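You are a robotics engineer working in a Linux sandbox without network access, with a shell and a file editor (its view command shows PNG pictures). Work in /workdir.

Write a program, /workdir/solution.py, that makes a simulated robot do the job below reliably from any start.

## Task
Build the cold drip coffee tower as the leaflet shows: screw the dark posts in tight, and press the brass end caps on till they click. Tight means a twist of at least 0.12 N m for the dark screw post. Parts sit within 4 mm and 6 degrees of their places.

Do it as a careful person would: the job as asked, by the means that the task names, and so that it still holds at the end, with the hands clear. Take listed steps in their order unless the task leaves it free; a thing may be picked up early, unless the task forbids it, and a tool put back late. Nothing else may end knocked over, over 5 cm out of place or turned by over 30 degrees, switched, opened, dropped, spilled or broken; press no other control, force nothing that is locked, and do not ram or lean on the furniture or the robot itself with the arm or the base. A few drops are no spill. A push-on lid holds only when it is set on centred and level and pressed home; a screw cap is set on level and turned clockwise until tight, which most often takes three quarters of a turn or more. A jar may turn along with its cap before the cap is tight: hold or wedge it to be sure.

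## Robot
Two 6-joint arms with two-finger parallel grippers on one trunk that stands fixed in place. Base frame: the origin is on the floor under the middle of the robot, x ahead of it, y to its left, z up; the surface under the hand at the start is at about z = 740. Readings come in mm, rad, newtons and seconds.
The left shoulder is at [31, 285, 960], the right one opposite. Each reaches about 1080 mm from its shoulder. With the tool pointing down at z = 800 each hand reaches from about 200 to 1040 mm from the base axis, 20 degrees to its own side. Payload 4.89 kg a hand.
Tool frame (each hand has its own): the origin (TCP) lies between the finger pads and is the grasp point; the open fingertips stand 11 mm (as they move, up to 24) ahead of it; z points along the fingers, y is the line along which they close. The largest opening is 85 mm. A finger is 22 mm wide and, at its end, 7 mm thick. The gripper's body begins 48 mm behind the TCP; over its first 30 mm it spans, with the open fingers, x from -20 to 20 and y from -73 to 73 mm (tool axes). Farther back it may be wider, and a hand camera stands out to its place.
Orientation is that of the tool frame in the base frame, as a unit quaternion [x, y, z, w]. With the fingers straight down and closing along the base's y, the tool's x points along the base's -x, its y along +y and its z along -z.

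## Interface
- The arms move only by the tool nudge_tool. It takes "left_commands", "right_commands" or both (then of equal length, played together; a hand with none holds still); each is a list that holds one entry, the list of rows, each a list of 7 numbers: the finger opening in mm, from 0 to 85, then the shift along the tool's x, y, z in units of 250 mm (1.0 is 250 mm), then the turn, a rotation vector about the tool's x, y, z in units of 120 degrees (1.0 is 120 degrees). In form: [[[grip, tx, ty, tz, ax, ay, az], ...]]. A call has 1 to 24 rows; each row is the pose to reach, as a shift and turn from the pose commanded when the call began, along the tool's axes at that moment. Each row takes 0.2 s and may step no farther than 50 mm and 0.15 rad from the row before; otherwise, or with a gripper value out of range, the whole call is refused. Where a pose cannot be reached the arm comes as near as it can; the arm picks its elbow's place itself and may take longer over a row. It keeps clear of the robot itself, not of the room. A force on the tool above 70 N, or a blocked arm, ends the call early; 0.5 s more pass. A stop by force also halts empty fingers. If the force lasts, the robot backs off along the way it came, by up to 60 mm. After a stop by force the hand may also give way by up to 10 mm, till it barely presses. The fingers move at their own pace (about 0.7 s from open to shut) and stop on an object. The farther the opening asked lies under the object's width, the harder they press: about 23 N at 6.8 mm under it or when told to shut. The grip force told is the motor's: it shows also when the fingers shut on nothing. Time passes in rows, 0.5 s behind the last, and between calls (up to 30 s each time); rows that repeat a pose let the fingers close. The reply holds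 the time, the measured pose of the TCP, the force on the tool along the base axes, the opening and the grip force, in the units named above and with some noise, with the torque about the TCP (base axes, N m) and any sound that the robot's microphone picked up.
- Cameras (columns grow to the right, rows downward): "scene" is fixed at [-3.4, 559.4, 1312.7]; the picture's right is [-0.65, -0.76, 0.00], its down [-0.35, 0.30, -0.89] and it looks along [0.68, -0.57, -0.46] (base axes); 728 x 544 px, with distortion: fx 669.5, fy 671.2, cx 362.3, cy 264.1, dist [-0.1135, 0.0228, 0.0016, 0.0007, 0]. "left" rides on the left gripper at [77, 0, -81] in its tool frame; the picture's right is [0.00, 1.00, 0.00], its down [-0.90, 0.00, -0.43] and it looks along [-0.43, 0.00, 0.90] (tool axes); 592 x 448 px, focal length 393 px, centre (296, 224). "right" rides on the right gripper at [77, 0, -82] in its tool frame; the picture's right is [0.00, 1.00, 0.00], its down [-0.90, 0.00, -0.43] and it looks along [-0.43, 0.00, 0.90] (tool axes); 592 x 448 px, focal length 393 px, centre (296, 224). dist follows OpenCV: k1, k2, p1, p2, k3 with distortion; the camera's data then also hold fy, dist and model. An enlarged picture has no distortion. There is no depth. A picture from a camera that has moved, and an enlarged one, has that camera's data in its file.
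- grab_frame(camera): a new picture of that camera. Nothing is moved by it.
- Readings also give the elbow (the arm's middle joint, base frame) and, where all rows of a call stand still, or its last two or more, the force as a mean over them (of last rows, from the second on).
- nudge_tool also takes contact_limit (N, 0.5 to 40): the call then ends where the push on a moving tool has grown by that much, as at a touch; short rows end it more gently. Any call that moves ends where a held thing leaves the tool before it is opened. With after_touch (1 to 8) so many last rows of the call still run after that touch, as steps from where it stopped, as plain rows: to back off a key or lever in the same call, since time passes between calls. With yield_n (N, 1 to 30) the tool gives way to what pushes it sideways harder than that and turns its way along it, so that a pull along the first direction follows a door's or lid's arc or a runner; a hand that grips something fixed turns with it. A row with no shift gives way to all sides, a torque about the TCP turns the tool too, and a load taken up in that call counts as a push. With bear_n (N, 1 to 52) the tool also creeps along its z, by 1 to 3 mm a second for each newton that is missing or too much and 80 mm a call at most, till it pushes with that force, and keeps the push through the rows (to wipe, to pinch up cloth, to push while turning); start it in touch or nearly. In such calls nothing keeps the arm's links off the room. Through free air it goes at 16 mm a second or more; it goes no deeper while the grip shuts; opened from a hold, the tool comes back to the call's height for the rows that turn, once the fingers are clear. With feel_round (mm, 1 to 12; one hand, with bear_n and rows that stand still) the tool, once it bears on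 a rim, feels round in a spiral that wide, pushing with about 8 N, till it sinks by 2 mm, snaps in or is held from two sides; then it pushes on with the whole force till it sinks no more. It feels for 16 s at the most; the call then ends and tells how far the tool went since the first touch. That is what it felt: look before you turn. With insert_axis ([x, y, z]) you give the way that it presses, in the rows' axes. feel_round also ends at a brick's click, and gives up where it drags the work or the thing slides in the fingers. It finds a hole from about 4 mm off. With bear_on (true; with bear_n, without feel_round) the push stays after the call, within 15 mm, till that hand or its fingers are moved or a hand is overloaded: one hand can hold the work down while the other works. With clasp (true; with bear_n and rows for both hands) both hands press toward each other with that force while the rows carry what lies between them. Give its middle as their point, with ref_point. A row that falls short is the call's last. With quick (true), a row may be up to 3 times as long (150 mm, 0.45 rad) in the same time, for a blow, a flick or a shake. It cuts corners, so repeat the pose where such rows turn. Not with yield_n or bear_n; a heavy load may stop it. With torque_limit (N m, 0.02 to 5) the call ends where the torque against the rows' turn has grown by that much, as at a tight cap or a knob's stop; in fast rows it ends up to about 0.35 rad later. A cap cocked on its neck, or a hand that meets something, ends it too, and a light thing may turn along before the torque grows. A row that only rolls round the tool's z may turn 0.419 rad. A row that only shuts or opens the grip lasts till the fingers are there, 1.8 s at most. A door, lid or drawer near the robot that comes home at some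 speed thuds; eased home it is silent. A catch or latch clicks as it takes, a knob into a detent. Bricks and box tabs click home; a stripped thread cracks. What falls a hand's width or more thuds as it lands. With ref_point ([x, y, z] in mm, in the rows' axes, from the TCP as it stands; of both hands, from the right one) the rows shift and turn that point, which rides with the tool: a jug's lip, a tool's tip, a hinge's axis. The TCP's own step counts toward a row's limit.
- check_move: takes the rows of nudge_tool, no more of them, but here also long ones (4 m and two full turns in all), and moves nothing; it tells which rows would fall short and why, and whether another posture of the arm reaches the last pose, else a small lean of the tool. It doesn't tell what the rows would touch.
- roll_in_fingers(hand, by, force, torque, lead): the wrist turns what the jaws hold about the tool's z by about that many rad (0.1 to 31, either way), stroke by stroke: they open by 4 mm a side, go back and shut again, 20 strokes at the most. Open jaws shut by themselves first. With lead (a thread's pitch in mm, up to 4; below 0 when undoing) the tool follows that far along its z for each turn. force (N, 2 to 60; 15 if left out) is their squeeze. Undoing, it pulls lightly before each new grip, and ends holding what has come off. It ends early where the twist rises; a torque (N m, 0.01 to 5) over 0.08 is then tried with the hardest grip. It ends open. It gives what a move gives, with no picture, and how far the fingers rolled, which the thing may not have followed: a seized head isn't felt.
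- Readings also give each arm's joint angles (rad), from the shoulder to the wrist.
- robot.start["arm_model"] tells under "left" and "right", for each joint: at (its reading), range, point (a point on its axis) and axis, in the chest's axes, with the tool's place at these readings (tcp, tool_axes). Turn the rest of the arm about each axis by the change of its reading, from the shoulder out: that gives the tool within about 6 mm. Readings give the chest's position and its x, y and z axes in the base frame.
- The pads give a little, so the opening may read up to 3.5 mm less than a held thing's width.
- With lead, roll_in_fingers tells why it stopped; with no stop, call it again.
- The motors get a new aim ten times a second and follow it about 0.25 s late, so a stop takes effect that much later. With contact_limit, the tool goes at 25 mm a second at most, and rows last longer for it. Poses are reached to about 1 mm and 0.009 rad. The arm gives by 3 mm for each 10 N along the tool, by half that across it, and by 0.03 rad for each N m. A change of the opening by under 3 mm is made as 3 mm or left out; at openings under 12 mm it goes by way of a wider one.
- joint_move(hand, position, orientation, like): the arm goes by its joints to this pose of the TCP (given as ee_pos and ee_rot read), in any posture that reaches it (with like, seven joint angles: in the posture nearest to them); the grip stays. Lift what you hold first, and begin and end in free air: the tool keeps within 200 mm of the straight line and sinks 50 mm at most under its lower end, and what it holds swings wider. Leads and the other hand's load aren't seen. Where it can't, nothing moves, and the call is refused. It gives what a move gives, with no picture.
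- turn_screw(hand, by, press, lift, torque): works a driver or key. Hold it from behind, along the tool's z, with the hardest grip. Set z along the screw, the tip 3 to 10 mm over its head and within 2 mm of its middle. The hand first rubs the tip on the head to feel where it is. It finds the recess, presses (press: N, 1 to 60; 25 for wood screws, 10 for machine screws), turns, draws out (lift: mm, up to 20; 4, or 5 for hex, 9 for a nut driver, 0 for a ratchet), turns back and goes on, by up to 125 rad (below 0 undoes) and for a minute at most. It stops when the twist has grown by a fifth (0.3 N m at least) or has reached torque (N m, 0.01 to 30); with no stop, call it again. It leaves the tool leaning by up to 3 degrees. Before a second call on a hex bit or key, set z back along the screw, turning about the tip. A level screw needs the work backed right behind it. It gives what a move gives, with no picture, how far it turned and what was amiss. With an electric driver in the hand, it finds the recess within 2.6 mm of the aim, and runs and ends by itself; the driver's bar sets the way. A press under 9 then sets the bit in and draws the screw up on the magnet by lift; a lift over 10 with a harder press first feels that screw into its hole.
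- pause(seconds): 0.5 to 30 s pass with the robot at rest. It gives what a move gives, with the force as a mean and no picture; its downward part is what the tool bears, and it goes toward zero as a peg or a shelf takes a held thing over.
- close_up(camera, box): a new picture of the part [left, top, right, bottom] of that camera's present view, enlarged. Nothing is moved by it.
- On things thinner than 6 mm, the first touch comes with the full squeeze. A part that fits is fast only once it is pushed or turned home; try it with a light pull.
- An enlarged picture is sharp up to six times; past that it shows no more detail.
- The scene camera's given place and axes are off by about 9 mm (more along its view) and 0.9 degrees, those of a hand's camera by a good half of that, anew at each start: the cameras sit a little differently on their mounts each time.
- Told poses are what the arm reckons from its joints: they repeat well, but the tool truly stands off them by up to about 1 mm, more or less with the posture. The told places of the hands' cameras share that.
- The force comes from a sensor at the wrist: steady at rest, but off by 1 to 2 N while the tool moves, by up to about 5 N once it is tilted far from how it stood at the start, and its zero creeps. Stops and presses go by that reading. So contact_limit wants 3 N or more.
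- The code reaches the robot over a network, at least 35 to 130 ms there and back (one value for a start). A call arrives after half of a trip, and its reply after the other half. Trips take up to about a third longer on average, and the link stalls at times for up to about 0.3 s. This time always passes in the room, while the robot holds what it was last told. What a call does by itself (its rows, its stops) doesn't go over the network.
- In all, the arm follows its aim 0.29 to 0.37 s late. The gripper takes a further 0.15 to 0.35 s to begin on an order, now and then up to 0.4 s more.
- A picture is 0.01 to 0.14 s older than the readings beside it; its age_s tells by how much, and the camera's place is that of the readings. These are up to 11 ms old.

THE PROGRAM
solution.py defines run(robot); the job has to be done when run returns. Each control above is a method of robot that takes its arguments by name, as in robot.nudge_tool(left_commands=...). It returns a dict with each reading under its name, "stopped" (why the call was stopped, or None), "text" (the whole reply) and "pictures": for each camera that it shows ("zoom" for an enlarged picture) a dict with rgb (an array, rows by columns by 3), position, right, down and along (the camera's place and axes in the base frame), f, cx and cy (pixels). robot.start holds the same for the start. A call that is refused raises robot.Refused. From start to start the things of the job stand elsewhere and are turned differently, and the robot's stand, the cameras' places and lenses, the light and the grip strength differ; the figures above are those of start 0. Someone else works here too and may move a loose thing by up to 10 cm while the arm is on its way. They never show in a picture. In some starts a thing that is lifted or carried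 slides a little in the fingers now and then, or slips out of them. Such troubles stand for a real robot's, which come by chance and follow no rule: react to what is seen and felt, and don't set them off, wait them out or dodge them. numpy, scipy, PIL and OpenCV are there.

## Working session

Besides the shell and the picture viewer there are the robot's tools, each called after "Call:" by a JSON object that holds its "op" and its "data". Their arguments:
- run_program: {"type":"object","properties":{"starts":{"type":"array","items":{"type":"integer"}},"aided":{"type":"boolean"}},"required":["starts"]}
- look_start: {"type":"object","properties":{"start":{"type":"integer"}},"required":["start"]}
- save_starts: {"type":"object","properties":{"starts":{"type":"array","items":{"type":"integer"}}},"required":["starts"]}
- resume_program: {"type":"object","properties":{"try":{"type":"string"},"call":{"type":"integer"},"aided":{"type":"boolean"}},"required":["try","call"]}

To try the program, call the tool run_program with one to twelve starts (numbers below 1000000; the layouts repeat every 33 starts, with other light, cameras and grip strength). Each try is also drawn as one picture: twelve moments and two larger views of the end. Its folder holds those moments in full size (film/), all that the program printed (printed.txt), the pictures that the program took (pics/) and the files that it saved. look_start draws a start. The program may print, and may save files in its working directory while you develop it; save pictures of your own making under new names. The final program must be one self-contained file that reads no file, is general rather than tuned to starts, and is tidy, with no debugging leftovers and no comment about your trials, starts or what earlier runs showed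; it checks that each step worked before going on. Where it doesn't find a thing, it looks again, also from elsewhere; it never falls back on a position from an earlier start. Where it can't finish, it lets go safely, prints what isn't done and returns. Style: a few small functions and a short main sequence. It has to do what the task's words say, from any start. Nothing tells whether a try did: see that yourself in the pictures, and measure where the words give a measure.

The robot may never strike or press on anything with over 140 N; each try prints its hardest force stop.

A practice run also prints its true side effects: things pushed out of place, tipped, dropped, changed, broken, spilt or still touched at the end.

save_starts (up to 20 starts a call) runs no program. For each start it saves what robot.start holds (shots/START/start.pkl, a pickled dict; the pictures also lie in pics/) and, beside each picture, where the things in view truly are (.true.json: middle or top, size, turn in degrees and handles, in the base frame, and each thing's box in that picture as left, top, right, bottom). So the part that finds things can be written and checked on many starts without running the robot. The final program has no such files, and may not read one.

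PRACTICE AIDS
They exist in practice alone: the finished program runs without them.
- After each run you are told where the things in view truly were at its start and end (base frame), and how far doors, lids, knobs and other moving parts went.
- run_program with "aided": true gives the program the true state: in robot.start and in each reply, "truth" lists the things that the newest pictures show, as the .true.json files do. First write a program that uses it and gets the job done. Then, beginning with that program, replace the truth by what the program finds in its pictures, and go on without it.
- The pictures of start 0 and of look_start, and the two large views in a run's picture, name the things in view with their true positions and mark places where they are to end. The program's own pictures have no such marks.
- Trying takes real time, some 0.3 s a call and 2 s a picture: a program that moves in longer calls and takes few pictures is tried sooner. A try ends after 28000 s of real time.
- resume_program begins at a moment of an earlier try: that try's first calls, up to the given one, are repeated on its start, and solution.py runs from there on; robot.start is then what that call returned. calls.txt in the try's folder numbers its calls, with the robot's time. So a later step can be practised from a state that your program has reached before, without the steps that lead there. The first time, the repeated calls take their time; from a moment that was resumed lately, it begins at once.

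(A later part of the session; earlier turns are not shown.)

```bash
cd /workdir && cat dev/p3*.py dev/p4*.py
```

```text
# ---------------------------------------------------------------- pictures

def ramp(x, low, high):
    return np.clip((x - low) / (high - low), 0, 1)


# How much a pixel looks like each material. u, v and l are the logs of its red over green,
# its blue over green and its brightness, each less that of the table.
COLOURS = {
    'table': lambda u, v, l: ramp(np.hypot(u, v), 0.055, 0.03),
    'glass': lambda u, v, l: ramp(v - u, 0.02, 0.05) * ramp(u, 0.09, 0.05) * ramp(l, -0.9, -0.6),
    'haze': lambda u, v, l: ramp(u, 0.24, 0.18) * ramp(v, 0.01, 0.04) * ramp(abs(l + 0.45), 0.35, 0.25),     # glass before wood
    'dark': lambda u, v, l: ramp(u, 0.22, 0.32) * ramp(l, -0.3, -0.48) * ramp(v, -0.5, -0.38),
    'pale': lambda u, v, l: ramp(u, 0.17, 0.26) * ramp(l, -0.65, -0.45) * ramp(v, -0.5, -0.38) * ramp(v, -0.1, -0.17),
    'brass': lambda u, v, l: ramp(v, -0.3, -0.45),
    'coffee': lambda u, v, l: ramp(u, 0.18, 0.28) * ramp(v, -0.1, -0.05) * ramp(l, -0.6, -0.8),
    'steel': lambda u, v, l: ramp(u, 0.02, 0.05) * ramp(u, 0.3, 0.22) * ramp(v, 0.0, 0.03),
    'white': lambda u, v, l: ramp(u, 0.06, 0.1) * ramp(u, 0.3, 0.22) * ramp(v, -0.04, 0.0) * ramp(l, -0.4, -0.2),
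}


def sample(image, pixels):
    pixels = np.clip(pixels, -9000, 9000).astype(np.float32)
    return cv2.remap(image, pixels[..., 0], pixels[..., 1], cv2.INTER_LINEAR)


def camera_pose(picture):
    axes = np.c_[picture['right'], picture['down'], picture['along']]
    return pose(picture['position'], Rotation.from_matrix(axes).as_rotvec())


class View:
    """One picture of a hand's camera."""

    def __init__(self, hand, picture):
        self.hand, self.width, self.told = hand, hand.width, camera_pose(picture)
        self.tool = self.told @ inv(hand.mount)
        self.f, self.centre = picture['f'], np.array([picture['cx'], picture['cy']]) - 0.5
        rgb = cv2.GaussianBlur(picture['rgb'].astype(np.float32), (0, 0), 1.0)
        self.vivid = np.int16(8 * (2 * rgb - rgb.mean(2, keepdims=True)))     # in eighths of a level
        red, green, blue = cv2.split(np.log(rgb + 6))
        self.chroma = np.dstack([cv2.blur(red - green, (3, 3)), cv2.blur(blue - green, (3, 3)), green]).astype(np.float16)
        self.maps = {}

    @property
    def pose(self):
        return self.told @ self.hand.mount_error

    def pixels(self, points):
        points = apply(inv(self.pose), points)
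        return self.centre + self.f * points[..., :2] / np.maximum(points[..., 2:], 1.0)

    def shows(self, pixels, margin):
        return ((pixels > margin) & (pixels < np.array(self.chroma.shape[1::-1]) - 1 - margin)).all(-1)

    def cover(self, shapes, margin=1):
        """1 where the picture shows any of these convex shapes, each given by its corners."""
        mask = np.zeros(self.chroma.shape[:2], np.float32)
        for corners in shapes:
            if apply(inv(self.pose), corners)[:, 2].max() > 1:
                hull = cv2.convexHull(np.clip(self.pixels(corners), -30000, 30000).astype(np.int32))
                cv2.fillConvexPoly(mask, hull, 1)
        return cv2.dilate(mask, np.ones((2 * margin + 1,) * 2))

    def clear(self):
        """1 where the picture is not covered by the hand's own fingers."""
        if 'clear' not in self.maps:
            y, tip = self.width / 2, finger_tip(self.width)
            boxes = (((-12, 12), (y - 1, y + 14), (tip + 1, -40)), ((-19, 19), (y - 2, y + 34), (tip - 34, -60)))
            self.maps['clear'] = 1 - self.cover(apply(self.tool, [(a, side * b, c) for a in xs for b in ys for c in zs])
                                                for xs, ys, zs in boxes for side in (-1, 1))
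        return self.maps['clear']

    def sees(self, points, screens):
        """Which of the points are in the picture, with no finger and none of these things before them."""
        at, eye = self.pixels(points), self.pose[:3, 3]
        seen = self.shows(at, 4) & (sample(self.clear(), at[None])[0] > 0.5)
        for screen in screens:
            if seen.any():
                seen[seen] = ~screen.hides(points[seen], eye)
        return seen

    def colour(self, names):
        """From 0 to 1, how much each pixel looks like one of these materials."""
        if names not in self.maps:
            u, v, l = cv2.split(self.chroma - np.float32(self.hand.table_tint))
            table = l[np.hypot(u, v) < 0.03]
            l = l - (np.percentile(table, 60) if table.size > 3000 else 0)
            self.maps[names] = np.uint8(255 * np.max([COLOURS[name](u, v, l) for name in names], 0) * self.clear())
        return self.maps[names] / np.float32(255)


def table_tint(views):
    """The table's colour as one camera sees it: the commonest in the middle of the workplace."""
    middle = [(x, y, TABLE) for x in (560, 1000) for y in (-500, 500)]
    seen = np.vstack([v.chroma[v.cover([middle]) * v.clear() > 0] for v in views]).astype(np.float32)
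    count, *bins = np.histogram2d(*seen[:, :2].T, 150, [(-1.5, 1.5)] * 2)
    peak = np.unravel_index(ndimage.gaussian_filter(count, 0.7).argmax(), count.shape)
    tint = np.array([b[i] + 0.01 for b, i in zip(bins, peak)])
    for _ in range(3):
        tint = np.median(seen[norm(seen[:, :2] - tint[:2]) < 0.04], 0)
    return tint


# ---------------------------------------------------------------- fitting edges to pictures

class Edges:
    """A thing's edges in one picture, and what the picture shows across each of them."""

    def __init__(self, thing, view, screens):
        self.view, self.colours = view, thing.kind.colours
        points, tangents, inside, outline = thing.edges(view.pose[:3, 3])
        seen = view.sees(points, [screen for screen in screens if screen is not thing])
        self.points, self.at, self.outline = points[seen], view.pixels(points[seen]), outline[seen]
        self.on_pin = apply(inv(thing.pose), self.points)[:, 2:] > thing.kind.pin + 1
        self.along = unit(view.pixels(self.points + 0.1 * tangents[seen]) - self.at)
        self.normal = self.along[:, ::-1] * [1, -1]
        self.normal *= np.where(self.shift(inside[seen]) > 0, -1, 1)[:, None]
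        self.gradient = np.stack([10 * self.shift(self.points + step) for step in np.eye(3) / 10], 1)

    def shift(self, points):
        """How far outward the edges would lie, in pixels, if they were at these points."""
        return ((self.view.pixels(points) - self.at) * self.normal).sum(1)

    def slopes(self, pivot):
        """How far they move outward with a shift along each base axis, and a turn about each through the pivot."""
        return np.c_[self.gradient, np.cross(self.points - pivot, self.gradient)]

    def across(self, image, offsets):
        line = self.at[:, None] + offsets[..., None] * self.normal[:, None]
        return sum(sample(image, line + k * self.along[:, None]) for k in (-1.5, 0, 1.5)) / 3

    def steps(self, offsets, view=None):
        """The strength of the picture's edge at each offset."""
        vivid = (view or self.view).vivid
        return norm(self.across(vivid, offsets + 1) - self.across(vivid, offsets - 1)) / 8

    def pattern(self, view, points):
        """What that picture shows across the edges, were they at these points."""
        g = self.steps(self.shift(points)[:, None] + np.arange(-8.0, 9), view)
        g = g / (g + 12)
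        return g - g.mean(1, keepdims=True)

    def telling(self, values, thing):
        """The mean of a value over those edges that show a move along the thing's axis."""
        weights = ramp(abs(self.gradient @ thing.pose[:3, 2]), 0.3, 1.2)
        return values @ weights / (weights.sum() + 5)

    def nearest(self, window):
        """The offset of the best edge within the window, and whether there is one."""
        offsets = np.arange(-window - 1, window + 1.1, 0.5)
        g = self.steps(offsets)
        peaks = (g[:, 1:-1] >= g[:, 2:]) & (g[:, 1:-1] >= g[:, :-2])
        i = 1 + np.argmax(peaks * np.sqrt(g[:, 1:-1]) * np.exp(-(offsets[1:-1] / window) ** 2), 1)
        a, b, c = (g[np.arange(len(i)), i + k] for k in (-1, 0, 1))
        between_samples = np.clip((a - c) / (2 * (a - 2 * b + c) - 1e-6), -0.5, 0.5)
        return offsets[i] + 0.5 * between_samples, (b > 3.5) & (b >= np.maximum(a, c))

    def own_colour(self, offsets):
        """How much of the thing's colour the picture has at each offset."""
        colour = self.across(self.view.colour(self.colours), offsets)
        return np.where(self.on_pin, self.across(self.view.colour(('brass',)), offsets), colour) if self.on_pin.any() else colour

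    def contrast(self, offsets):
        """How much more of it lies inside the outline than outside, were that at each offset."""
        depth = 1 + 1.5 * norm(self.gradient)[:, None]
        return (self.own_colour(offsets - depth) - self.own_colour(offsets + depth)) * self.outline[:, None]

    def evidence(self, offsets):
        g = self.steps(offsets)
        return g / (g + 12) + 0.7 * self.contrast(offsets)


def edges_in(group, views, screens):
    edges = [Edges(thing, view, screens) for thing in group for view in views]
    return [e for e in edges if len(e.points) > 5]


def displace(group, pivot, motion):
    """Shifts the things and turns them about the pivot, both along the base axes."""
    for thing in group:
        thing.pose = pose(pivot + motion[:3], motion[3:]) @ pose(-pivot) @ thing.pose


def sliding(reach, turn=0.0, rise=0.0):
    """The motions left to a thing that rests on something level."""
    motions = np.diag([reach, reach, rise, 0, 0, turn])
    return motions[norm(motions) > 0]


def scan(group, views, screens, freedom, pivot, count=15):
    """Tries every mix of the motions in freedom; moves the group by the one that agrees best, and gives its score."""
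    mixes = np.stack(np.meshgrid(*[np.linspace(-1, 1, count)] * len(freedom)), -1).reshape(-1, len(freedom))
    total, points = np.zeros(len(mixes)), 10
    for e in edges_in(group, views, screens):
        slope = e.slopes(pivot) @ freedom.T
        span = int(min(abs(slope).sum(1).max(), 250)) + 2
        evidence = e.evidence(np.arange(-span, span + 1.0))
        evidence = ndimage.maximum_filter1d(evidence, 1 + 2 * int(np.median(norm(slope)) / count), 1)
        index = np.clip(np.rint(mixes @ slope.T).astype(int) + span, 0, 2 * span)
        total += evidence[np.arange(len(slope)), index].sum(1)
        points += len(slope)
    scores = total / points - 0.01 * norm(mixes) ** 2
    displace(group, pivot, mixes[scores.argmax()] @ freedom)
    return scores.max()


def robust_step(slope, miss, so_far, softness):
    """The least-squares step that ignores stray edges and, weakly, keeps each unknown near its first guess."""
    step, trust = np.zeros(slope.shape[1]), 10.0
    for _ in range(6):
        weighted = slope.T / (1 + ((miss - slope @ step) / softness) ** 2)
        step = np.linalg.solve(weighted @ slope + trust * np.eye(len(step)), weighted @ miss - trust * so_far)
    return step


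def refine(group, views, screens, freedom, pivot):
    """Moves the group onto the nearest edges."""
    mix = np.zeros(len(freedom))
    for window in (4, 3, 2):
        edges = edges_in(group, views, screens)
        if not edges:
            break
        miss, found = stack([e.nearest(window) for e in edges])
        slope = np.vstack([e.slopes(pivot) for e in edges]) @ freedom.T
        step = robust_step(slope[found], miss[found], mix, window / 3)
        mix += step
        displace(group, pivot, step @ freedom)


def fit(group, views, screens, freedom, pivot=None):
    pivot = group[0].middle if pivot is None else pivot
    scan(group, views, screens, freedom[:3], pivot)
    refine(group, views, screens, freedom, pivot)


def calibrate(hand, views, boards, screens):
    """Finds how the hand's camera truly sits on its mount, from boards seen in several pictures."""
    sizes, freedom = np.diag([8, 8, 8, DEG, DEG, DEG]), sliding(30, 10 * DEG)
    unknowns = np.zeros(6 + 3 * len(boards))
    for window in (0, 0, 6, 4, 3, 2, 2):
        rows, misses = [], []
        for k, board in enumerate(boards):
            for e in edges_in([board], views, screens):
                if window:
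                    miss, found = e.nearest(window)
                else:
                    copy = Thing(board.kind, board.pose)
                    scan([copy], [e.view], [], sliding(16, rise=20), copy.middle, 17)
                    miss, found = e.shift(e.points + copy.middle - board.middle), np.full(len(e.at), len(e.at) > 80)
                row, camera = np.zeros((len(miss), len(unknowns))), e.view.pose
                row[:, :6] = -e.slopes(camera[:3, 3]) @ np.kron(np.eye(2), camera[:3, :3]) @ sizes
                row[:, 6 + 3 * k:9 + 3 * k] = e.slopes(board.middle) @ freedom.T
                rows.append(row[found])
                misses.append(miss[found])
        if not rows:
            return
        step = robust_step(np.vstack(rows), np.concatenate(misses), unknowns, (window or 9) / 3)
        unknowns += step
        hand.mount_error = hand.mount_error @ pose(*np.split(sizes @ step[:6], 2))
        for board, mix in zip(boards, step[6:].reshape(-1, 3)):
            displace([board], board.middle, mix @ freedom)
    for view in views:
        view.maps.clear()


# ---------------------------------------------------------------- searching the table

# Matches that hint at a thing, that prove it from near and from afar, and that end a quick and a thorough search.
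SEEN, FAIR, FOUND, SURE, CERTAIN = 0.25, 0.36, 0.45, 0.62, 0.82
CELL = 4.0
GRID_CORNER, GRID_SIZE = np.array([360.0, -860.0]), (220, 420)


def score_of(found):
    return found[0]


def layer(views, images, z):
    """The means of a colour and of bare table over a level grid at that height; rows run along y, columns along x."""
    grid = np.array([[CELL, 0, GRID_CORNER[0]], [0, CELL, GRID_CORNER[1]], [0, 0, z], [0, 0, 1]])
    total = np.zeros((*GRID_SIZE[::-1], 3), np.float32)
    for view, image in zip(views, images):
        lens = np.c_[np.diag([view.f, view.f, 0])[:, :2], [*view.centre, 1]]
        total += cv2.warpPerspective(image, lens @ (inv(view.pose) @ grid)[:3], GRID_SIZE,
                                     flags=cv2.INTER_LINEAR | cv2.WARP_INVERSE_MAP)
    return [total[..., k] / (total[..., 2] + 100) for k in (0, 1)]


def signs_in(view, colour, telling=1):
    return np.uint8(255 * cv2.blur(np.dstack([colour, view.colour(('table',)), telling * view.clear()]), (3, 3)))


def table_top(views):
    """The corners of the table."""
    green = layer(views, [signs_in(v, v.clear()) for v in views], TABLE)[1] > 0.4
    green = ndimage.binary_opening(green, iterations=2)
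    labels = ndimage.label(green)[0]
    cells = np.argwhere(labels == np.bincount(labels[green]).argmax())[:, ::-1]
    return np.c_[GRID_CORNER + CELL * cv2.boxPoints(cv2.minAreaRect(cells.astype(np.float32))), np.full(4, TABLE)]


def unexplained(kind, view, table, known):
    """The kind's colours where neither the floor nor a known thing accounts for them, and where their lack tells anything."""
    def free(name):
        alike = view.cover([apply(t.pose, t.kind.hull) for t in known if name in t.kind.colours or t.kind is LEAFLET], 2)
        return (1 - alike) * (1 if name in ('glass', 'brass', 'coffee') else view.cover([table]))
    colour = np.max([view.colour((name,)) * free(name) for name in kind.colours], 0)
    return colour, np.max([colour, free(kind.colours[0]), view.colour(('table',))], 0)


def probes(kind):
    """Points just inside the part and points just outside it."""
    points = np.random.default_rng(0).uniform(kind.hull.min(0) - 12, kind.hull.max(0) + 12, (9000, 3))
    points = points[points[:, 2] > kind.mirror]
    gap, count = kind.gap(points), int(40 + kind.size / 2)
    return points[(gap > -7) & (gap < -1)][:count], points[(gap > 5) & (gap < 12)][:2 * count]


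def likely_places(kind, views, table, known, rests, count, area=None):
    """The poses at which the part's shape fits its colour best; rests are pairs of tilt and height of the support."""
    signs = [signs_in(view, *unexplained(kind, view, table, known)) for view in views]
    layers, places, (inner, outer), pad = {}, [], probes(kind), 70
    corners = np.int32(((table if area is None else area)[:, :2] - GRID_CORNER) / CELL)
    allowed = ndimage.binary_dilation(cv2.fillConvexPoly(np.zeros(GRID_SIZE[::-1]), corners, 1), iterations=4)

    def mean_over(points, sign):
        total = np.zeros(GRID_SIZE[::-1], np.float32)
        for x, y, z in np.rint(points / CELL).astype(int):
            if z not in layers:
                layers[z] = [np.pad(image, pad) for image in layer(views, signs, z * CELL)]
            total += layers[z][sign][pad + y:pad + y + GRID_SIZE[1], pad + x:pad + x + GRID_SIZE[0]]
        return total / len(points)

    for tilt, level in rests:
        for yaw in kind.yaws(tilt):
            T = resting(kind, 0, 0, level, tilt * DEG, yaw)
            around = apply(T, outer)
            around = around[(around[:, 2] > level) & (around[:, 2] < apply(T, kind.hull)[:, 2].max())]
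            colour, bare = (mean_over(apply(T, inner), sign) for sign in (0, 1))
            score = np.where(allowed & (colour > 0.06), colour - 1.5 * bare - mean_over(around, 0), -9)
            for _ in range(3 if len(kind.yaws(tilt)) > 1 else 12):
                row, column = np.unravel_index(score.argmax(), score.shape)
                places.append((score[row, column], moved(T, [*(GRID_CORNER + CELL * np.array([column, row])), 0])))
                cv2.circle(score, (int(column), int(row)), 5, -9, -1)
    places.sort(key=score_of, reverse=True)
    best_of_each_tilt = {round(tilt_of(place[1]), 2): place for place in places[count:][::-1]}
    return [T for score, T in places[:count] + list(best_of_each_tilt.values()) if score > -9]


def facing(thing, views, count=6):
    """The views that show the thing best."""
    def off_centre(view):
        at = view.pixels(thing.middle)
        return norm(at - view.centre + [0, 40]) + 300 * (1 - sample(view.clear(), at[None, None])[0, 0])
    return sorted(views, key=off_centre)[:count]


def leeway(thing, reach, rise=3.0):
    """The small motions by which a resting thing may differ from a guess."""
    if isinstance(thing.kind, Slab):
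        flat = sliding(reach * max(1, thing.kind.size / 100), 7 * DEG)
        askew = np.diag([0, 0, 1, DEG, DEG, 0])[2:5] * rise
        return np.vstack([flat, askew]) if thing.kind is PLATE and tilt_of(thing.pose) > DEG else flat
    if abs(thing.pose[2, 2]) > 0.99:
        return sliding(reach)
    tipping = np.r_[0, 0, 0, unit(np.cross(UP, thing.pose[:3, 2])) * 1.5 * rise * DEG]
    return np.vstack([sliding(reach, 12 * DEG), sliding(0, rise=rise), tipping])


def settled(guess, views, screens):
    """The match of a rough guess once it is fitted, and that thing; what is not upright may also be propped on something."""
    fits = [guess]
    fit(fits, views, screens, leeway(guess, 5))
    while len(fits) < 3 and len(leeway(fits[-1], 5)) > 3:
        thing = copy(fits[-1])
        scan([thing], views, screens, leeway(thing, 5, rise=8)[3:], thing.middle)
        fit([thing], views, screens, leeway(thing, 5))
        fits.append(thing)
    return max(((np.nan_to_num(match([thing], views, screens)), thing) for thing in fits), key=score_of)


def coffee_shown(basket, view, screens):
    """For each point on the basket's ends that is in sight: 1 if it shows coffee just where it should, else -1."""
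    points, signs = apply(basket.pose, [*COFFEE, *NO_COFFEE]), np.repeat([1, -1], len(COFFEE))
    return (signs * (2 * sample(view.colour(('coffee',)), view.pixels(points)[None])[0] - 1))[view.sees(points, [basket, *screens])]


def match(group, views, screens):
    """How well the pictures show the things just there: about 0.7 if clearly, under 0.2 if not, nan if out of sight."""
    scores = [coffee_shown(thing, view, screens) for thing in group if thing.kind is BASKET for view in views]
    for e in edges_in(group, views, screens):
        miss, found = e.nearest(2)
        sharp, depth = found & (abs(miss) < 1.2), 1 + 2 * norm(e.gradient)[:, None]
        contrast = e.own_colour(-depth) - e.across(e.view.colour(('table',)), -depth) - e.own_colour(depth)
        score = 0.6 * sharp + 0.4 * np.where(e.outline, contrast[:, 0], sharp)
        scores.append(score * (1.2 if 'glass' in e.colours else 1))
    count = sum(map(len, scores))
    return np.concatenate(scores).sum() / (count + 10) if count > 25 else np.nan


def follow(group, views, screens, freedom, pivot=None):
    """Fits the group where the pictures show it, and gives the match; where they don't, it is left as it was."""
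    before = [thing.pose for thing in group]
    fit(group, views, screens, freedom, pivot)
    score = match(group, views, screens)
    if not score > SEEN:
        for thing, T in zip(group, before):
            thing.pose = T
    return score


def perches(kind, things):
    return [t.pose @ pose(place) for t in things for place in PERCHES.get((kind, t.kind), ())]


def guesses(kind, views, table, known, hints):
    """Lists of poses at which one more part of that kind may lie loose, each with a bonus; the likeliest list first."""
    yield 0.05, likely_places(kind, views, table, known, kind.rests, 20)
    yield 0, likely_places(kind, views, table, known, [(tilt, TABLE) for tilt in kind.tilts], 90)
    if kind is PLATE:
        level = [moved(T, UP * 10) for T in hints] + likely_places(kind, views, table, known, [(0, TABLE + z) for z in (15, 35)], 5)
        yield -0.05, [T @ pose(turn=np.array([x, y, 0]) * DEG) for T in level for x, y in product((-21, -7, 7, 21), repeat=2)]
    if isinstance(kind, Round):
        for support in (t for t in known if t.kind in (BASE, PLATE, RACK, STAND)):
            top = apply(support.pose, support.kind.corners(support.kind.height))
            yield 0, likely_places(kind, views, table, known, [(tilt, top[0, 2]) for tilt in kind.tilts], 25, top)
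        for level in (TABLE, TABLE + 20):
            yield -0.05, likely_places(kind, views, table, known, [(tilt, level) for tilt in range(15, 180, 15)], 60)


def has_room(thing, known, depth=np.inf):
    """Whether the thing stands apart from those known, and cuts into none of them by more than depth."""
    skin = apply(thing.pose, thing.kind.skin) if isinstance(thing.kind, Round) and depth < np.inf else thing.middle
    return all(norm(thing.middle - other.middle) > 18 and other.gap(thing.middle) > 1 and other.gap(skin).min() > -depth
               for other in known if norm(thing.middle - other.middle) < thing.kind.size + other.kind.size)


def best_of(kind, poses, views, known, depth):
    """The match of the best of these guesses once it is fitted, and that thing."""
    things = [t for t in (Thing(kind, T) for T in poses) if has_room(t, known, depth + 6)]
    things.sort(key=lambda t: -scan([t], facing(t, views, 4), known, leeway(t, 8)[:3], t.middle, 11))
    fits = [settled(thing, facing(thing, views), known) for thing in things[:5]]
    if fits and isinstance(kind, Round) and 0.2 < tilt_of(max(fits, key=score_of)[1].pose) < np.pi - 0.2:
        thing = Thing(kind, max(fits, key=score_of)[1].pose @ kind.end_for_end)
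        fits.append(settled(thing, facing(thing, views), known))
    return max((found for found in fits if has_room(found[1], known, depth)), key=score_of, default=(0, None))


def find(kind, views, table, known, hints, least=FOUND, enough=SURE):
    """One more part of that kind than those known, or None if the pictures show none; hints are places made for it."""
    score, best = best_of(kind, hints + perches(kind, known), views, known, np.inf)
    best_score, best = (score + 0.14, best) if score > FOUND else (least, None)
    for bonus, poses in guesses(kind, views, table, known, hints) if best_score < enough else ():
        score, thing = best_of(kind, poses, views, known, 3.5)
        best_score, best = (score + bonus, thing) if score + bonus > best_score else (best_score, best)
        if best_score > enough:
            break
    return best


def rough_boards(views, table):
    """The base and the plates, told from single pictures, which works before the cameras are calibrated."""
    def alone(kind, T):
        fits = [(Thing(kind, T), [view]) for view in facing(Thing(kind, T), views, 2)]
        for thing, view in fits:
            fit([thing], view, [], np.vstack([sliding(20, 8 * DEG), sliding(0, rise=15)]))
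        score = np.mean([np.nan_to_num(match([thing], view, [])) for thing, view in fits])
        return score, Thing(kind, moved(fits[0][0].pose, UP * (T - fits[0][0].pose)[2, 3]))

    boards, wanted = [], list(BOARDS)
    while wanted:
        fits = [alone(kind, T) for kind in dict.fromkeys(wanted) for T in likely_places(kind, views, table, boards, kind.rests, 12)]
        score, board = max((found for found in fits if has_room(found[1], boards)), key=score_of, default=(0, None))
        if score < FOUND:
            break
        boards.append(board)
        wanted.remove(board.kind)
    return boards
```

```bash
cd /workdir && cat dev/p5*.py dev/p6*.py
```

```text
# ---------------------------------------------------------------- the arms

class Trouble(Exception):
    """A step did not go as it should."""


DOWN = pose(turn=(0, np.pi, 0))
SPARE = 13.0      # how much wider than a part the fingers open
SQUEEZE = 3.5     # how far under its width they close to carry it; twice that where its weight could swing it round


def finger_tip(width):
    """How far the fingertips stand ahead of the TCP at that opening."""
    return 11 + 57.15 * (np.sqrt(1 - (0.641 - (85 - width) / 114.3) ** 2) - 0.7675)


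def hand_balls(opening, width=None):
    """Balls (x, y, z, radius) that fill the hand, the pads first, with the fingers as long as they get at width."""
    y, tip = opening / 2, finger_tip(opening if width is None else width)
    finger = [(x, y + 3.5, tip - back, 3.5) for x in (-7, 0, 7) for back in (3.5, 11, 20, 32)]
    finger += [(0, y + 7.5, tip - back, 6.5) for back in (16, 27, 38)]
    finger += [(x, b, c, 11) for x in (-8, 8) for b, c in (
        (y + 6, tip - 54), (y + 20, tip - 54), (y / 2 + 38, tip / 2 - 67), (56, -82))]
    finger += [(x, 12.7 + k * (y - 5.9), k * (tip + 33) - 79, 7) for x in (-11, 0, 11) for k in (0.35, 0.55, 0.75)]
    body = [(0, 0, -68, 20), (0, 20, -68, 20), (0, -20, -68, 20), (0, 0, -112, 43), (0, 0, -150, 45), (0, 0, -195, 50),
            (-40, 0, -86, 18), (-40, 0, -112, 18), (84, 8, -93, 25), (84, -8, -93, 25), (55, 0, -120, 20)]
    return np.array([(a, side * b, c, r) for a, b, c, r in finger for side in (-1, 1)] + body, float)


PADS = 24


def tool_pose(q):
    """Poses from rows of x, y, z, yaw, tilt and roll; with no turn the fingers point down."""
    T = np.tile(DOWN, (len(q), 1, 1))
    T[:, :3, :3] = Rotation.from_euler('ZYX', q[:, 3:] * [1, -1, 1]).as_matrix() @ DOWN[:3, :3]
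    T[:, :3, 3] = q[:, :3]
    return T


def arm_posture(side, tools):
    """For each pose of the tool: balls that fill the arm, how hard the pose is to reach, and the last joint's angle."""
    root, along = np.array([60, 420 * side, 960]), tools[:, :3, 2]
    hub = tools[:, :3, 3] - 242 * along
    away = norm(hub[:, :2] - root[:2])
    swing = np.arctan2(hub[:, 1] - root[1], hub[:, 0] - root[0]) + side * np.arcsin(134 / np.maximum(away, 135))
    out = np.c_[np.cos(swing), np.sin(swing), 0 * swing]
    across = np.cross(UP, out)
    link = unit(np.cross(along, across))
    inward = -side * across
    wrist = hub - 100 * link - 134 * inward
    span = norm(wrist - root)
    lift = np.arcsin((wrist[:, 2] - root[2]) / span) + np.arccos(np.clip((425 ** 2 + span ** 2 - 392 ** 2) / (850 * span), -1, 1))
    elbow = root + 425 * (np.cos(lift)[:, None] * out + np.sin(lift)[:, None] * UP)
    centres = [hub, hub - 50 * link, wrist + 134 * inward, wrist + 70 * inward]
    centres += [wrist + k * (elbow - wrist) for k in np.linspace(0, 1, 7)]
    centres += [elbow + 138 * inward + k * (root - elbow) for k in (0, 0.2, 0.4, 0.6)]
    radii = np.r_[[60] * 4, np.linspace(60, 72, 7), [78] * 4]
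    roll = np.arctan2(-(tools[:, :3, 1] * link).sum(1), -(tools[:, :3, 0] * link).sum(1))
    lean = abs((along * across).sum(1))
    reachable = (span < 802) & (away > 310) & (abs(roll) < 166 * DEG) & (lean < 0.85) & (along[:, 2] < -0.4)
    strain = ramp(span, 760, 802) + ramp(away, 370, 310) + ramp(abs(roll), 2.3, 2.9) / 2 + ramp(lean, 0.4, 0.85)
    return np.stack(centres, 1), radii, np.where(reachable, strain, np.inf), roll


class Hand:
    """One arm with its gripper and camera. load is the part that it holds, with its pose in the tool's frame."""

    def __init__(self, robot, name, side):
        self.robot, self.name, self.side = robot, name, side
        self.grip, self.load, self.heard = 85.0, None, ''
        self.came_from, self.first_sight, self.slide, self.levered = None, None, 0.0, False
        self.mount_error, self.table_tint = np.eye(4), None
        self.read(robot.start)
        self.mount = inv(self.pose) @ camera_pose(robot.start['pictures'][name])

    def read(self, reply):
        keys = 'ee_pos', 'ee_rot', 'ft_force', 'wrist_torque', 'gripper_width', 'grip_force'
        place, turn, force, torque, self.width, self.squeeze = (reply[f'{self.name}_{key}'] for key in keys)
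        self.pose, self.force, self.twist = pose(place, Rotation.from_quat(turn).as_rotvec()), np.array(force), torque[2]
        self.heard += str(reply.get('heard', ''))

    def picture(self):
        return View(self, self.robot.grab_frame(camera=self.name)['pictures'][self.name])

    def config(self, tool):
        """x, y, z, yaw, tilt and roll of that pose, with a yaw that the last joint reaches without unwinding."""
        angles = Rotation.from_matrix(tool[:3, :3] @ DOWN[:3, :3]).as_euler('ZYX') * [1, -1, 1]
        roll = arm_posture(self.side, tool[None])[3][0]
        angles[0] = roll + wrap(angles[0] - roll)
        return np.r_[tool[:3, 3], angles]

    def play(self, poses, **limits):
        """One call through these poses; tells whether it was stopped."""
        rows = [[self.grip, *T[:3, 3] / 250, *turn_of(T) / (120 * DEG)] for T in inv(self.pose) @ np.array(poses)]
        try:
            reply = self.robot.nudge_tool(**{f'{self.name}_commands': [np.array(rows).tolist()]}, **limits)
        except self.robot.Refused as refusal:
            raise Trouble(f'a move was refused ({refusal})')
        self.read(reply)
        if self.load and self.squeeze < 1:
            self.load = None
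            raise Trouble('the part slipped out of the fingers')
        return bool(reply['stopped'])

        if opening != self.grip:
            self.grip = float(opening)
            self.play(self.pose[None])

    def glide(self, goal, step=None, **limits):
        """Goes straight to the goal, easing in and out, by at most step a row; tells whether it was stopped on the way."""
        step, turn = step or (14 if self.load else 40), 0.08 if self.load else 0.12
        start, end = self.config(self.pose), self.config(goal)
        rows = max(norm(end[:3] - start[:3]) / step, norm(end[3:] - start[3:]) / turn)
        calls = int(rows / 21) + 1
        count = int(rows / calls) + 3
        ease = np.cumsum([min(k + 1, count - k, 3) for k in range(count)])
        for target in np.linspace(start, end, calls + 1)[1:]:
            here = self.config(self.pose)
            if self.play(tool_pose(here + np.outer(ease / ease[-1], target - here)), **limits):
                return True
        return False

    def move(self, goal, within=3.0, **limits):
        """Glides to the goal and makes sure that it is there; where it meets something, it draws back."""
        start, force = self.pose, norm(self.force)
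        for _ in range(3):
            if self.glide(goal, **limits) or norm(self.force) > force + 14:
                self.glide(moved(self.pose, 30 * unit((start - self.pose)[:3, 3])), 6)
                raise Trouble(f'the {self.name} hand met something')
            miss = inv(self.pose) @ goal
            if max(norm(miss[:3, 3]), 100 * norm(turn_of(miss))) < within:
                return
        if norm(miss[:3, 3]) > 3:
            raise Trouble(f'the {self.name} hand fell short')


# ---------------------------------------------------------------- planning

BACK_OFF = 70.0   # how far behind a grip the hand stops to look


def backed(tool, distance=BACK_OFF):
    return tool @ pose((0, 0, -distance))


def raised(tool, height):
    return moved(tool, UP * height)


class Seat:
    """A place in the tower, and the part that has been put there."""

    def __init__(self, kind, offset):
        self.kind, self.offset, self.part = kind, pose(offset), None


class Room:
    """What is known of the table and the things on it."""

    def __init__(self, robot):
        self.hands = [Hand(robot, 'left', 1), Hand(robot, 'right', -1)]
        self.things, self.seats, self.measured_by = [], [], None
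        self.tried = []               # the plans that were begun for the seat in hand
        self.table = np.array([[430, -600, TABLE], [1130, 600, TABLE]])
        self.floor = TABLE + 220      # the hands keep this high until the table has been seen

    def others(self, *things):
        return [t for t in self.things if t not in things]

    def having(self, things):
        """The room as it would be with just these things in it."""
        room = copy(self)
        room.things = things
        return room

    def of_kind(self, *kinds):
        return [t for t in self.things if t.kind in kinds]

    def tower(self):
        return self.of_kind(BASE) + [seat.part for seat in self.seats if seat.part in self.things]

    def empty_seats(self):
        return [seat for seat in self.seats if seat.part not in self.things]

    def goal(self, seat):
        return self.of_kind(BASE)[0].pose @ seat.offset

    def gaps(self, centres, radii, things):
        """The least distance from each set of balls to the table, the walls and these things, up to 40 mm."""
        x, y, z = np.moveaxis(centres, -1, 0)
        (_, right, _), (back, left, _) = self.table.min(0), self.table.max(0)
        gaps = np.min([z - self.floor, back - x, left + 220 - y, y - right + 220], 0)
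        low, high = centres.min((0, 1)) - 120, centres.max((0, 1)) + 120
        for thing in things:
            middle, size = thing.middle, thing.kind.size
            if (middle + size > low).all() and (middle - size < high).all():
                near = norm(centres - middle) < radii + size + 40
                gaps[near] = np.minimum(gaps[near], thing.gap(centres[near]))
        return np.minimum((gaps - radii).min(-1), 40)

    def clearance(self, hand, tools, balls, things):
        """For each pose of the tool: the room around the balls that ride on it and around the arm."""
        centres = np.einsum('nij,bj->nbi', tools[:, :3, :3], balls[:, :3]) + tools[:, None, :3, 3]
        arm, radii = arm_posture(hand.side, tools)[:2]
        centres, radii = np.concatenate([centres, arm], 1), np.r_[balls[:, 3], radii]
        to_parked_arm = np.maximum(hand.side * centres[..., 1] + 360, 1110 - centres[..., 2]) - radii
        return np.minimum(self.gaps(centres, radii, things), to_parked_arm.min(-1))


def hanging(part):
    """Balls that fill the part, and the room below it that it would take up after sliding in the fingers."""
    balls = part.balls()
    return np.vstack([balls, balls - [0, 0, max(8, part.kind.height / 5), 0]])


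def way_cost(room, hand, waypoints, balls):
    """The length of a way, counting tight places and those where a load could fall far many times; infinite if barred."""
    legs = [np.linspace(a, b, 2 + int(norm((b - a) * [1, 1, 1, 150, 200, 200]) / 14))[1:] for a, b in zip(waypoints, waypoints[1:])]
    tools = tool_pose(np.vstack([waypoints[0], *legs]))
    _, _, strain, roll = arm_posture(hand.side, tools)
    if np.isinf(strain[3:]).any() or abs(np.diff(roll)).max() > 1:
        return np.inf
    gaps = room.clearance(hand, tools, balls, room.things)
    if gaps.min() < min(6, gaps[0] - 1, gaps[-1] - 1):
        return np.inf
    cost = 1 + 30 * ramp(gaps, 35, 0) ** 3
    if hand.load:
        x, _, z = (tools @ hand.load.pose)[:, :3, 3].T
        cost = cost / 2 + ((z - TABLE) / 200) ** 2 + 3 * ramp(x - room.table[:, 0].min(), 80, -20)
    return cost.sum() + 2 * len(legs)


def low_ways(start, goal):
    """Ways that cross low and climb only when they are near the goal."""
    bearing = np.arctan2(*(start - goal)[1::-1])
    for z, turn, away, late in product(start[2] + np.array([0, 30, 70, 120, 170]), (0, -0.8, 0.8), (70, 120, 180), (0, 1)):
        near = goal[:2] + away * np.array([np.cos(bearing + turn), np.sin(bearing + turn)])
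        if z < goal[2] - 40:
            yield [start, np.r_[start[:2], z, start[3:]], np.r_[near, z, (start if late else goal)[3:]], np.r_[near, goal[2:]], goal]


def ways(start, goal, loaded):
    """Lists of ways from start to goal: first straight, or up, across and down; then by other stops."""
    low, top = sorted([start[2], goal[2]])
    over = [[start, np.r_[start[:2], z, start[3:]], np.r_[goal[:2], z, goal[3:]], goal]
            for z in [*top + np.array([0, 30, 60, 100, 150, 210, 280]), *np.arange(low + 60, top - 30, 70)]]
    yield [[start, goal], *over, *(low_ways(start, goal) if loaded else ())]
    chance = np.random.default_rng(0)
    for _ in range(6):
        batch = []
        for _ in range(40):
            ends = [q + chance.uniform(0, 1) * np.r_[-120 * tool_pose(q[None])[0, :3, 2], 0, 0, 0] for q in (start, goal)]
            z, inward = top + chance.uniform(0, 300), chance.uniform(0, 200, 2)
            stops = [np.r_[q[0] - d * (q[0] > 560), q[1], z, q[3:]] for q, d in zip((start, goal), inward)]
            middle = (stops[0] + stops[1]) / 2 + chance.normal(0, [100, 100, 40, 0.3, 0.2, 0])
            batch.append([start, *(q for q in (ends[0], stops[0], middle, stops[1], ends[1]) if chance.random() < 0.6), goal])
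        yield batch


def route(room, hand, goal):
    """The stops by which the hand, with what it holds, gets round everything known to the goal; or None."""
    balls = hand_balls(hand.width)
    if hand.load:
        load = hanging(Thing(hand.load.kind, hand.pose @ hand.load.pose))
        balls = np.vstack([balls, np.c_[apply(inv(hand.pose), load[:, :3]), load[:, 3]]])
    best, best_cost = None, np.inf
    for batch in ways(hand.config(hand.pose), hand.config(goal), hand.load):
        for way in batch:
            way = [way[0]] + [b for a, b in zip(way, way[1:]) if norm(b - a) > 0.01]
            cost = way_cost(room, hand, way, balls) if len(way) > 1 else 0
            best, best_cost = (way, cost) if cost < best_cost else (best, best_cost)
        if best_cost < 170:
            break
    return best


def travel(room, hand, goal, feel=0.0):
    """Takes the hand to the goal; over the last feel mm it goes slowly and stops at a touch."""
    stops = route(room, hand, goal)
    if stops is None:
        raise Trouble(f'the {hand.name} hand has no free way')
    if feel and len(stops) > 1:
        stops[-1] = stops[-1] + (stops[-2] - stops[-1]) * min(1, feel / max(norm((stops[-2] - stops[-1])[:3]), 1))
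    for stop in stops[1:]:
        hand.move(tool_pose(stop[None])[0], 5.0)
    if feel:
        hand.move(goal, 5.0, step=5, contact_limit=12)


def parking(hand):
    return upright(450, 450 * hand.side, 1150) @ DOWN


def park(room, hand):
    if norm(hand.pose[:3, 3] - parking(hand)[:3, 3]) > 10:
        travel(room, hand, parking(hand))


def make_way(room, hand):
    for other in room.hands:
        if other is not hand:
            park(room, other)


def look(room, hand, point, distance, yaw=0.0, lean=-10 * DEG):
    """A picture of the point from about that far, with the tool at about that yaw and lean."""
    q = np.array([[0, 0, 0, yaw + a, tilt, 0, d] for a in np.arange(-60, 61, 20) * DEG
                  for tilt in np.arange(-20, 41, 10) * DEG for d in distance * np.array([0.85, 1, 1.15])])
    tools = tool_pose(q[:, :6])
    cameras = tools @ hand.mount
    tools[:, :3, 3] = point - q[:, 6:] * cameras[:, :3, 2] - cameras[:, :3, 3]
    gaps = room.clearance(hand, tools, hand_balls(hand.width), room.things)
    cost = arm_posture(hand.side, tools)[2] + abs(q[:, 3] - yaw) + 2 * abs(q[:, 4] - lean) + 3 * abs(q[:, 6] / distance - 1)
    cost = np.where(gaps > 25, cost, np.inf)
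    if np.isinf(cost.min()):
        return []
    travel(room, hand, tools[cost.argmin()])
    return [hand.picture()]


Hold = namedtuple('Hold', 'tool width opening cost')
SPINS = np.array([upright(0, 0, 0, a * DEG) for a in range(0, 360, 15)])


def plate_holds():
    """One finger in the middle hole and one on the long or the short edge."""
    for (x, y, yaw), width, cost in (((0, 41, 0), 41.8, 0), ((56, 0, 90), 72, 1)):
        for flip, (tilt, depth) in product((0, 180), [(tilt, 14) for tilt in range(-24, 25, 8)] + [(-6, 2), (0, 3), (6, 2)]):
            turn = upright(x, y, 5, (yaw + flip) * DEG) @ pose(turn=(0, -tilt * DEG, 0)) @ DOWN
            yield Hold(backed(turn, finger_tip(width) - depth), width, width + SPARE, cost + abs(tilt) / 8 + (14 - depth) / 2)


def round_holds(kind):
    """Both pads flat against one of the part's bands, at every tilt and depth that the hand has room for."""
    for (low, high), tilt, depth in product(kind.bands, range(-180, 180, 15), (2, 7, 13, 20)):
        for z in np.linspace(low + 1, high - 1, 2 + int((high - low) / 12)):
            turn = pose(UP * z, (0, -tilt * DEG, 0)) @ DOWN
            pad = apply(turn, [(x, 0, depth - back) for x in np.arange(-10, 11) for back in np.arange(1.5, 36)])
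            half = np.sqrt(np.maximum(kind.radius_at(pad[:, 2]) ** 2 - pad[:, 0] ** 2, 0))
            width, touched = 2 * half.max(), pad[half > half.max() - 0.3, 2]
            if touched.min() < low or touched.max() > high or width < 2 * kind.radius_at(z) - 0.3:
                continue
            tool, shut, wide = backed(turn, finger_tip(width) - depth), hand_balls(width)[PADS:], hand_balls(width + SPARE)
            tests = [(tool, shut)] + [(backed(tool, d), wide) for d in (0, 15, 30)]
            if all((kind.gap(apply(T, balls[:, :3])) > balls[:, 3] + 0.5).all() for T, balls in tests):
                overlap = high - pad[abs(pad[:, 0]) < 4, 2].min()
                cost = 1.5 * ramp(np.ptp(touched), 28, 4) + 2 * ramp(overlap, 26, 4) + ramp(depth, 8, 2)
                cost += 2 * (low != kind.bands[0][0])
                yield Hold(tool, width, width + SPARE, cost)
                if depth == 7:
                    yield Hold(tool, width, width + SPARE / 2, cost + 4)


@lru_cache(None)
def holds(kind):
    return sorted(plate_holds() if kind is PLATE else round_holds(kind), key=lambda hold: hold.cost)


def alike(hold, other):
    return hold.tool[:3, 2] @ other.tool[:3, 2] > 0.99


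def pinch_height(tool, width):
    """The height along a part at which the fingertips are, given the tool's pose in the part's frame."""
    return apply(tool, UP * finger_tip(width))[2]


def lever_of(thing, hold):
    """How far, on the level, the part's weight acts from the fingertips when it is lifted with this hold."""
    return abs(pinch_height(hold.tool, hold.width) - thing.kind.middle[2]) * np.sin(tilt_of(thing.pose))


def aims(kind, where, hold):
    """The poses of the tool that have this hold on the part at that pose."""
    return where @ SPINS[::12 if kind is PLATE else 1] @ hold.tool


def awkwardness(hand, tools):
    return arm_posture(hand.side, tools)[2] + 3 * (1 + tools[:, 2, 2]) + 4 * abs(tools[:, 2, 1])


def rise_of(room, kind, where, things):
    """How far the part has to be raised from that pose to be well clear."""
    balls, heights = hanging(Thing(kind, where)), np.arange(35, 136, 10)
    gaps = room.gaps(balls[:, :3] + heights[:, None, None] * UP, balls[:, 3], things)
    return heights[np.argmax(gaps >= min(15, gaps.max() - 1))]


def aim_costs(room, hand, tools, hold, rise, things):
    """How awkward each of these poses is for gripping or letting go; infinite where it can't be done."""
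    stages = [tools, backed(tools, 20), backed(tools, 45), backed(tools), raised(tools, rise / 2), raised(tools, rise)]
    cost = np.max([awkwardness(hand, T) for T in stages[::3] + stages[-1:]], 0)
    able = np.isfinite(cost)
    if able.any():
        balls, poses = hand_balls(hold.opening, hold.width), np.concatenate([T[able] for T in stages])
        tips, rest = (room.clearance(hand, poses, b, things).reshape(6, -1).min(0) for b in np.split(balls, [PADS]))
        cost[able] += np.where((tips > 1.5) & (rest > 3), 2 * ramp(tips, 5, 1) + 4 * ramp(rest, 18, 2) ** 2, np.inf)
    return cost


def stroke_costs(costs):
    """For turning clockwise from each aim through those before it: the cost, and the angle that is free."""
    worst = np.maximum.accumulate([np.roll(costs, k) for k in range(11)], 0)[3:]
    angles = np.arange(3, 11) * 15 * DEG
    totals = worst + 3 / angles[:, None]
    return totals.min(0), angles[totals.argmin(0)]


class Grip:
    """One hold of one hand on a part as it lies; picks are the poses of the tool that have it."""

    def __init__(self, room, thing, lift, hand, hold):
        self.room, self.thing, self.lift, self.hand, self.hold = room, thing, lift, hand, hold
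        self.picks = aims(thing.kind, thing.pose, hold)
        failures = sum((plan.hand is hand) * (1 + alike(plan.hold, hold)) for plan in room.tried[1:])
        self.cost = hold.cost + lever_of(thing, hold) / 10 + 0.7 * failures
        self.least = self.cost + awkwardness(hand, self.picks).min()

    @cached_property
    def costs(self):
        things = self.room.others(self.thing)
        return self.cost + aim_costs(self.room, self.hand, self.picks, self.hold, self.lift, things)


Plan = namedtuple('Plan', 'cost hand thing hold pick lift place drop stroke')


def grips(room, *parts):
    """All ways to take one of the parts, those that promise most first."""
    lifts = [rise_of(room, part.kind, part.pose, room.others(part)) for part in parts]
    options = [Grip(room, part, lift, hand, hold)
               for part, lift in zip(parts, lifts) for hand, hold in product(room.hands, holds(part.kind))]
    return sorted((grip for grip in options if grip.least < np.inf), key=lambda grip: grip.least)


def easiest(room, options, goal, screwed):
    """The easiest pair of a grip and a pose for letting go at the goal, or None."""
    best, drop = Plan(np.inf, *[None] * 8), None
    for grip in options:
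        hand, hold, kind, things = grip.hand, grip.hold, grip.thing.kind, room.others(grip.thing)
        places = aims(kind, goal, hold)
        least = awkwardness(hand, places).min() + 1.1 * screwed
        if grip.least + least >= best.cost or grip.costs.min() + least >= best.cost:
            continue
        drop = drop or rise_of(room, kind, goal, things)
        to_place, strokes = aim_costs(room, hand, places, hold, drop, things), np.zeros(len(places))
        if screwed:
            to_place, strokes = stroke_costs(to_place)
        rolls = [arm_posture(hand.side, T)[3] for T in (grip.picks, places)]
        costs = grip.costs[:, None] + to_place + 0.1 * (abs(rolls[0][:, None] - rolls[1]) + abs(rolls[0][:, None]))
        i, j = np.unravel_index(costs.argmin(), costs.shape)
        if costs[i, j] < best.cost:
            best = Plan(costs[i, j], hand, grip.thing, hold, grip.picks[i], grip.lift, places[j], drop, strokes[j])
    return best if best.hand else None


def has_ways(room, plan):
    """Whether the hand finds its way to the part, and with the part to the goal."""
    empty, full = copy(plan.hand), copy(plan.hand)
    empty.width, empty.pose = plan.hold.opening, parking(plan.hand)
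    full.width, full.pose, full.load = plan.hold.width, raised(plan.pick, plan.lift), Thing(plan.thing.kind, inv(plan.hold.tool))
    return route(room, empty, backed(plan.pick)) and route(room.having(room.others(plan.thing)), full, raised(plan.place, plan.drop))


def best_plan(room, options, goal, screwed=False):
    """The easiest way to bring a part to the goal by one of these grips, or None."""
    for _ in range(4):
        plan = easiest(room, options, goal, screwed)
        if plan is None or has_ways(room, plan):
            return plan
        options = [grip for grip in options if grip.hand is not plan.hand or not alike(grip.hold, plan.hold)]
```

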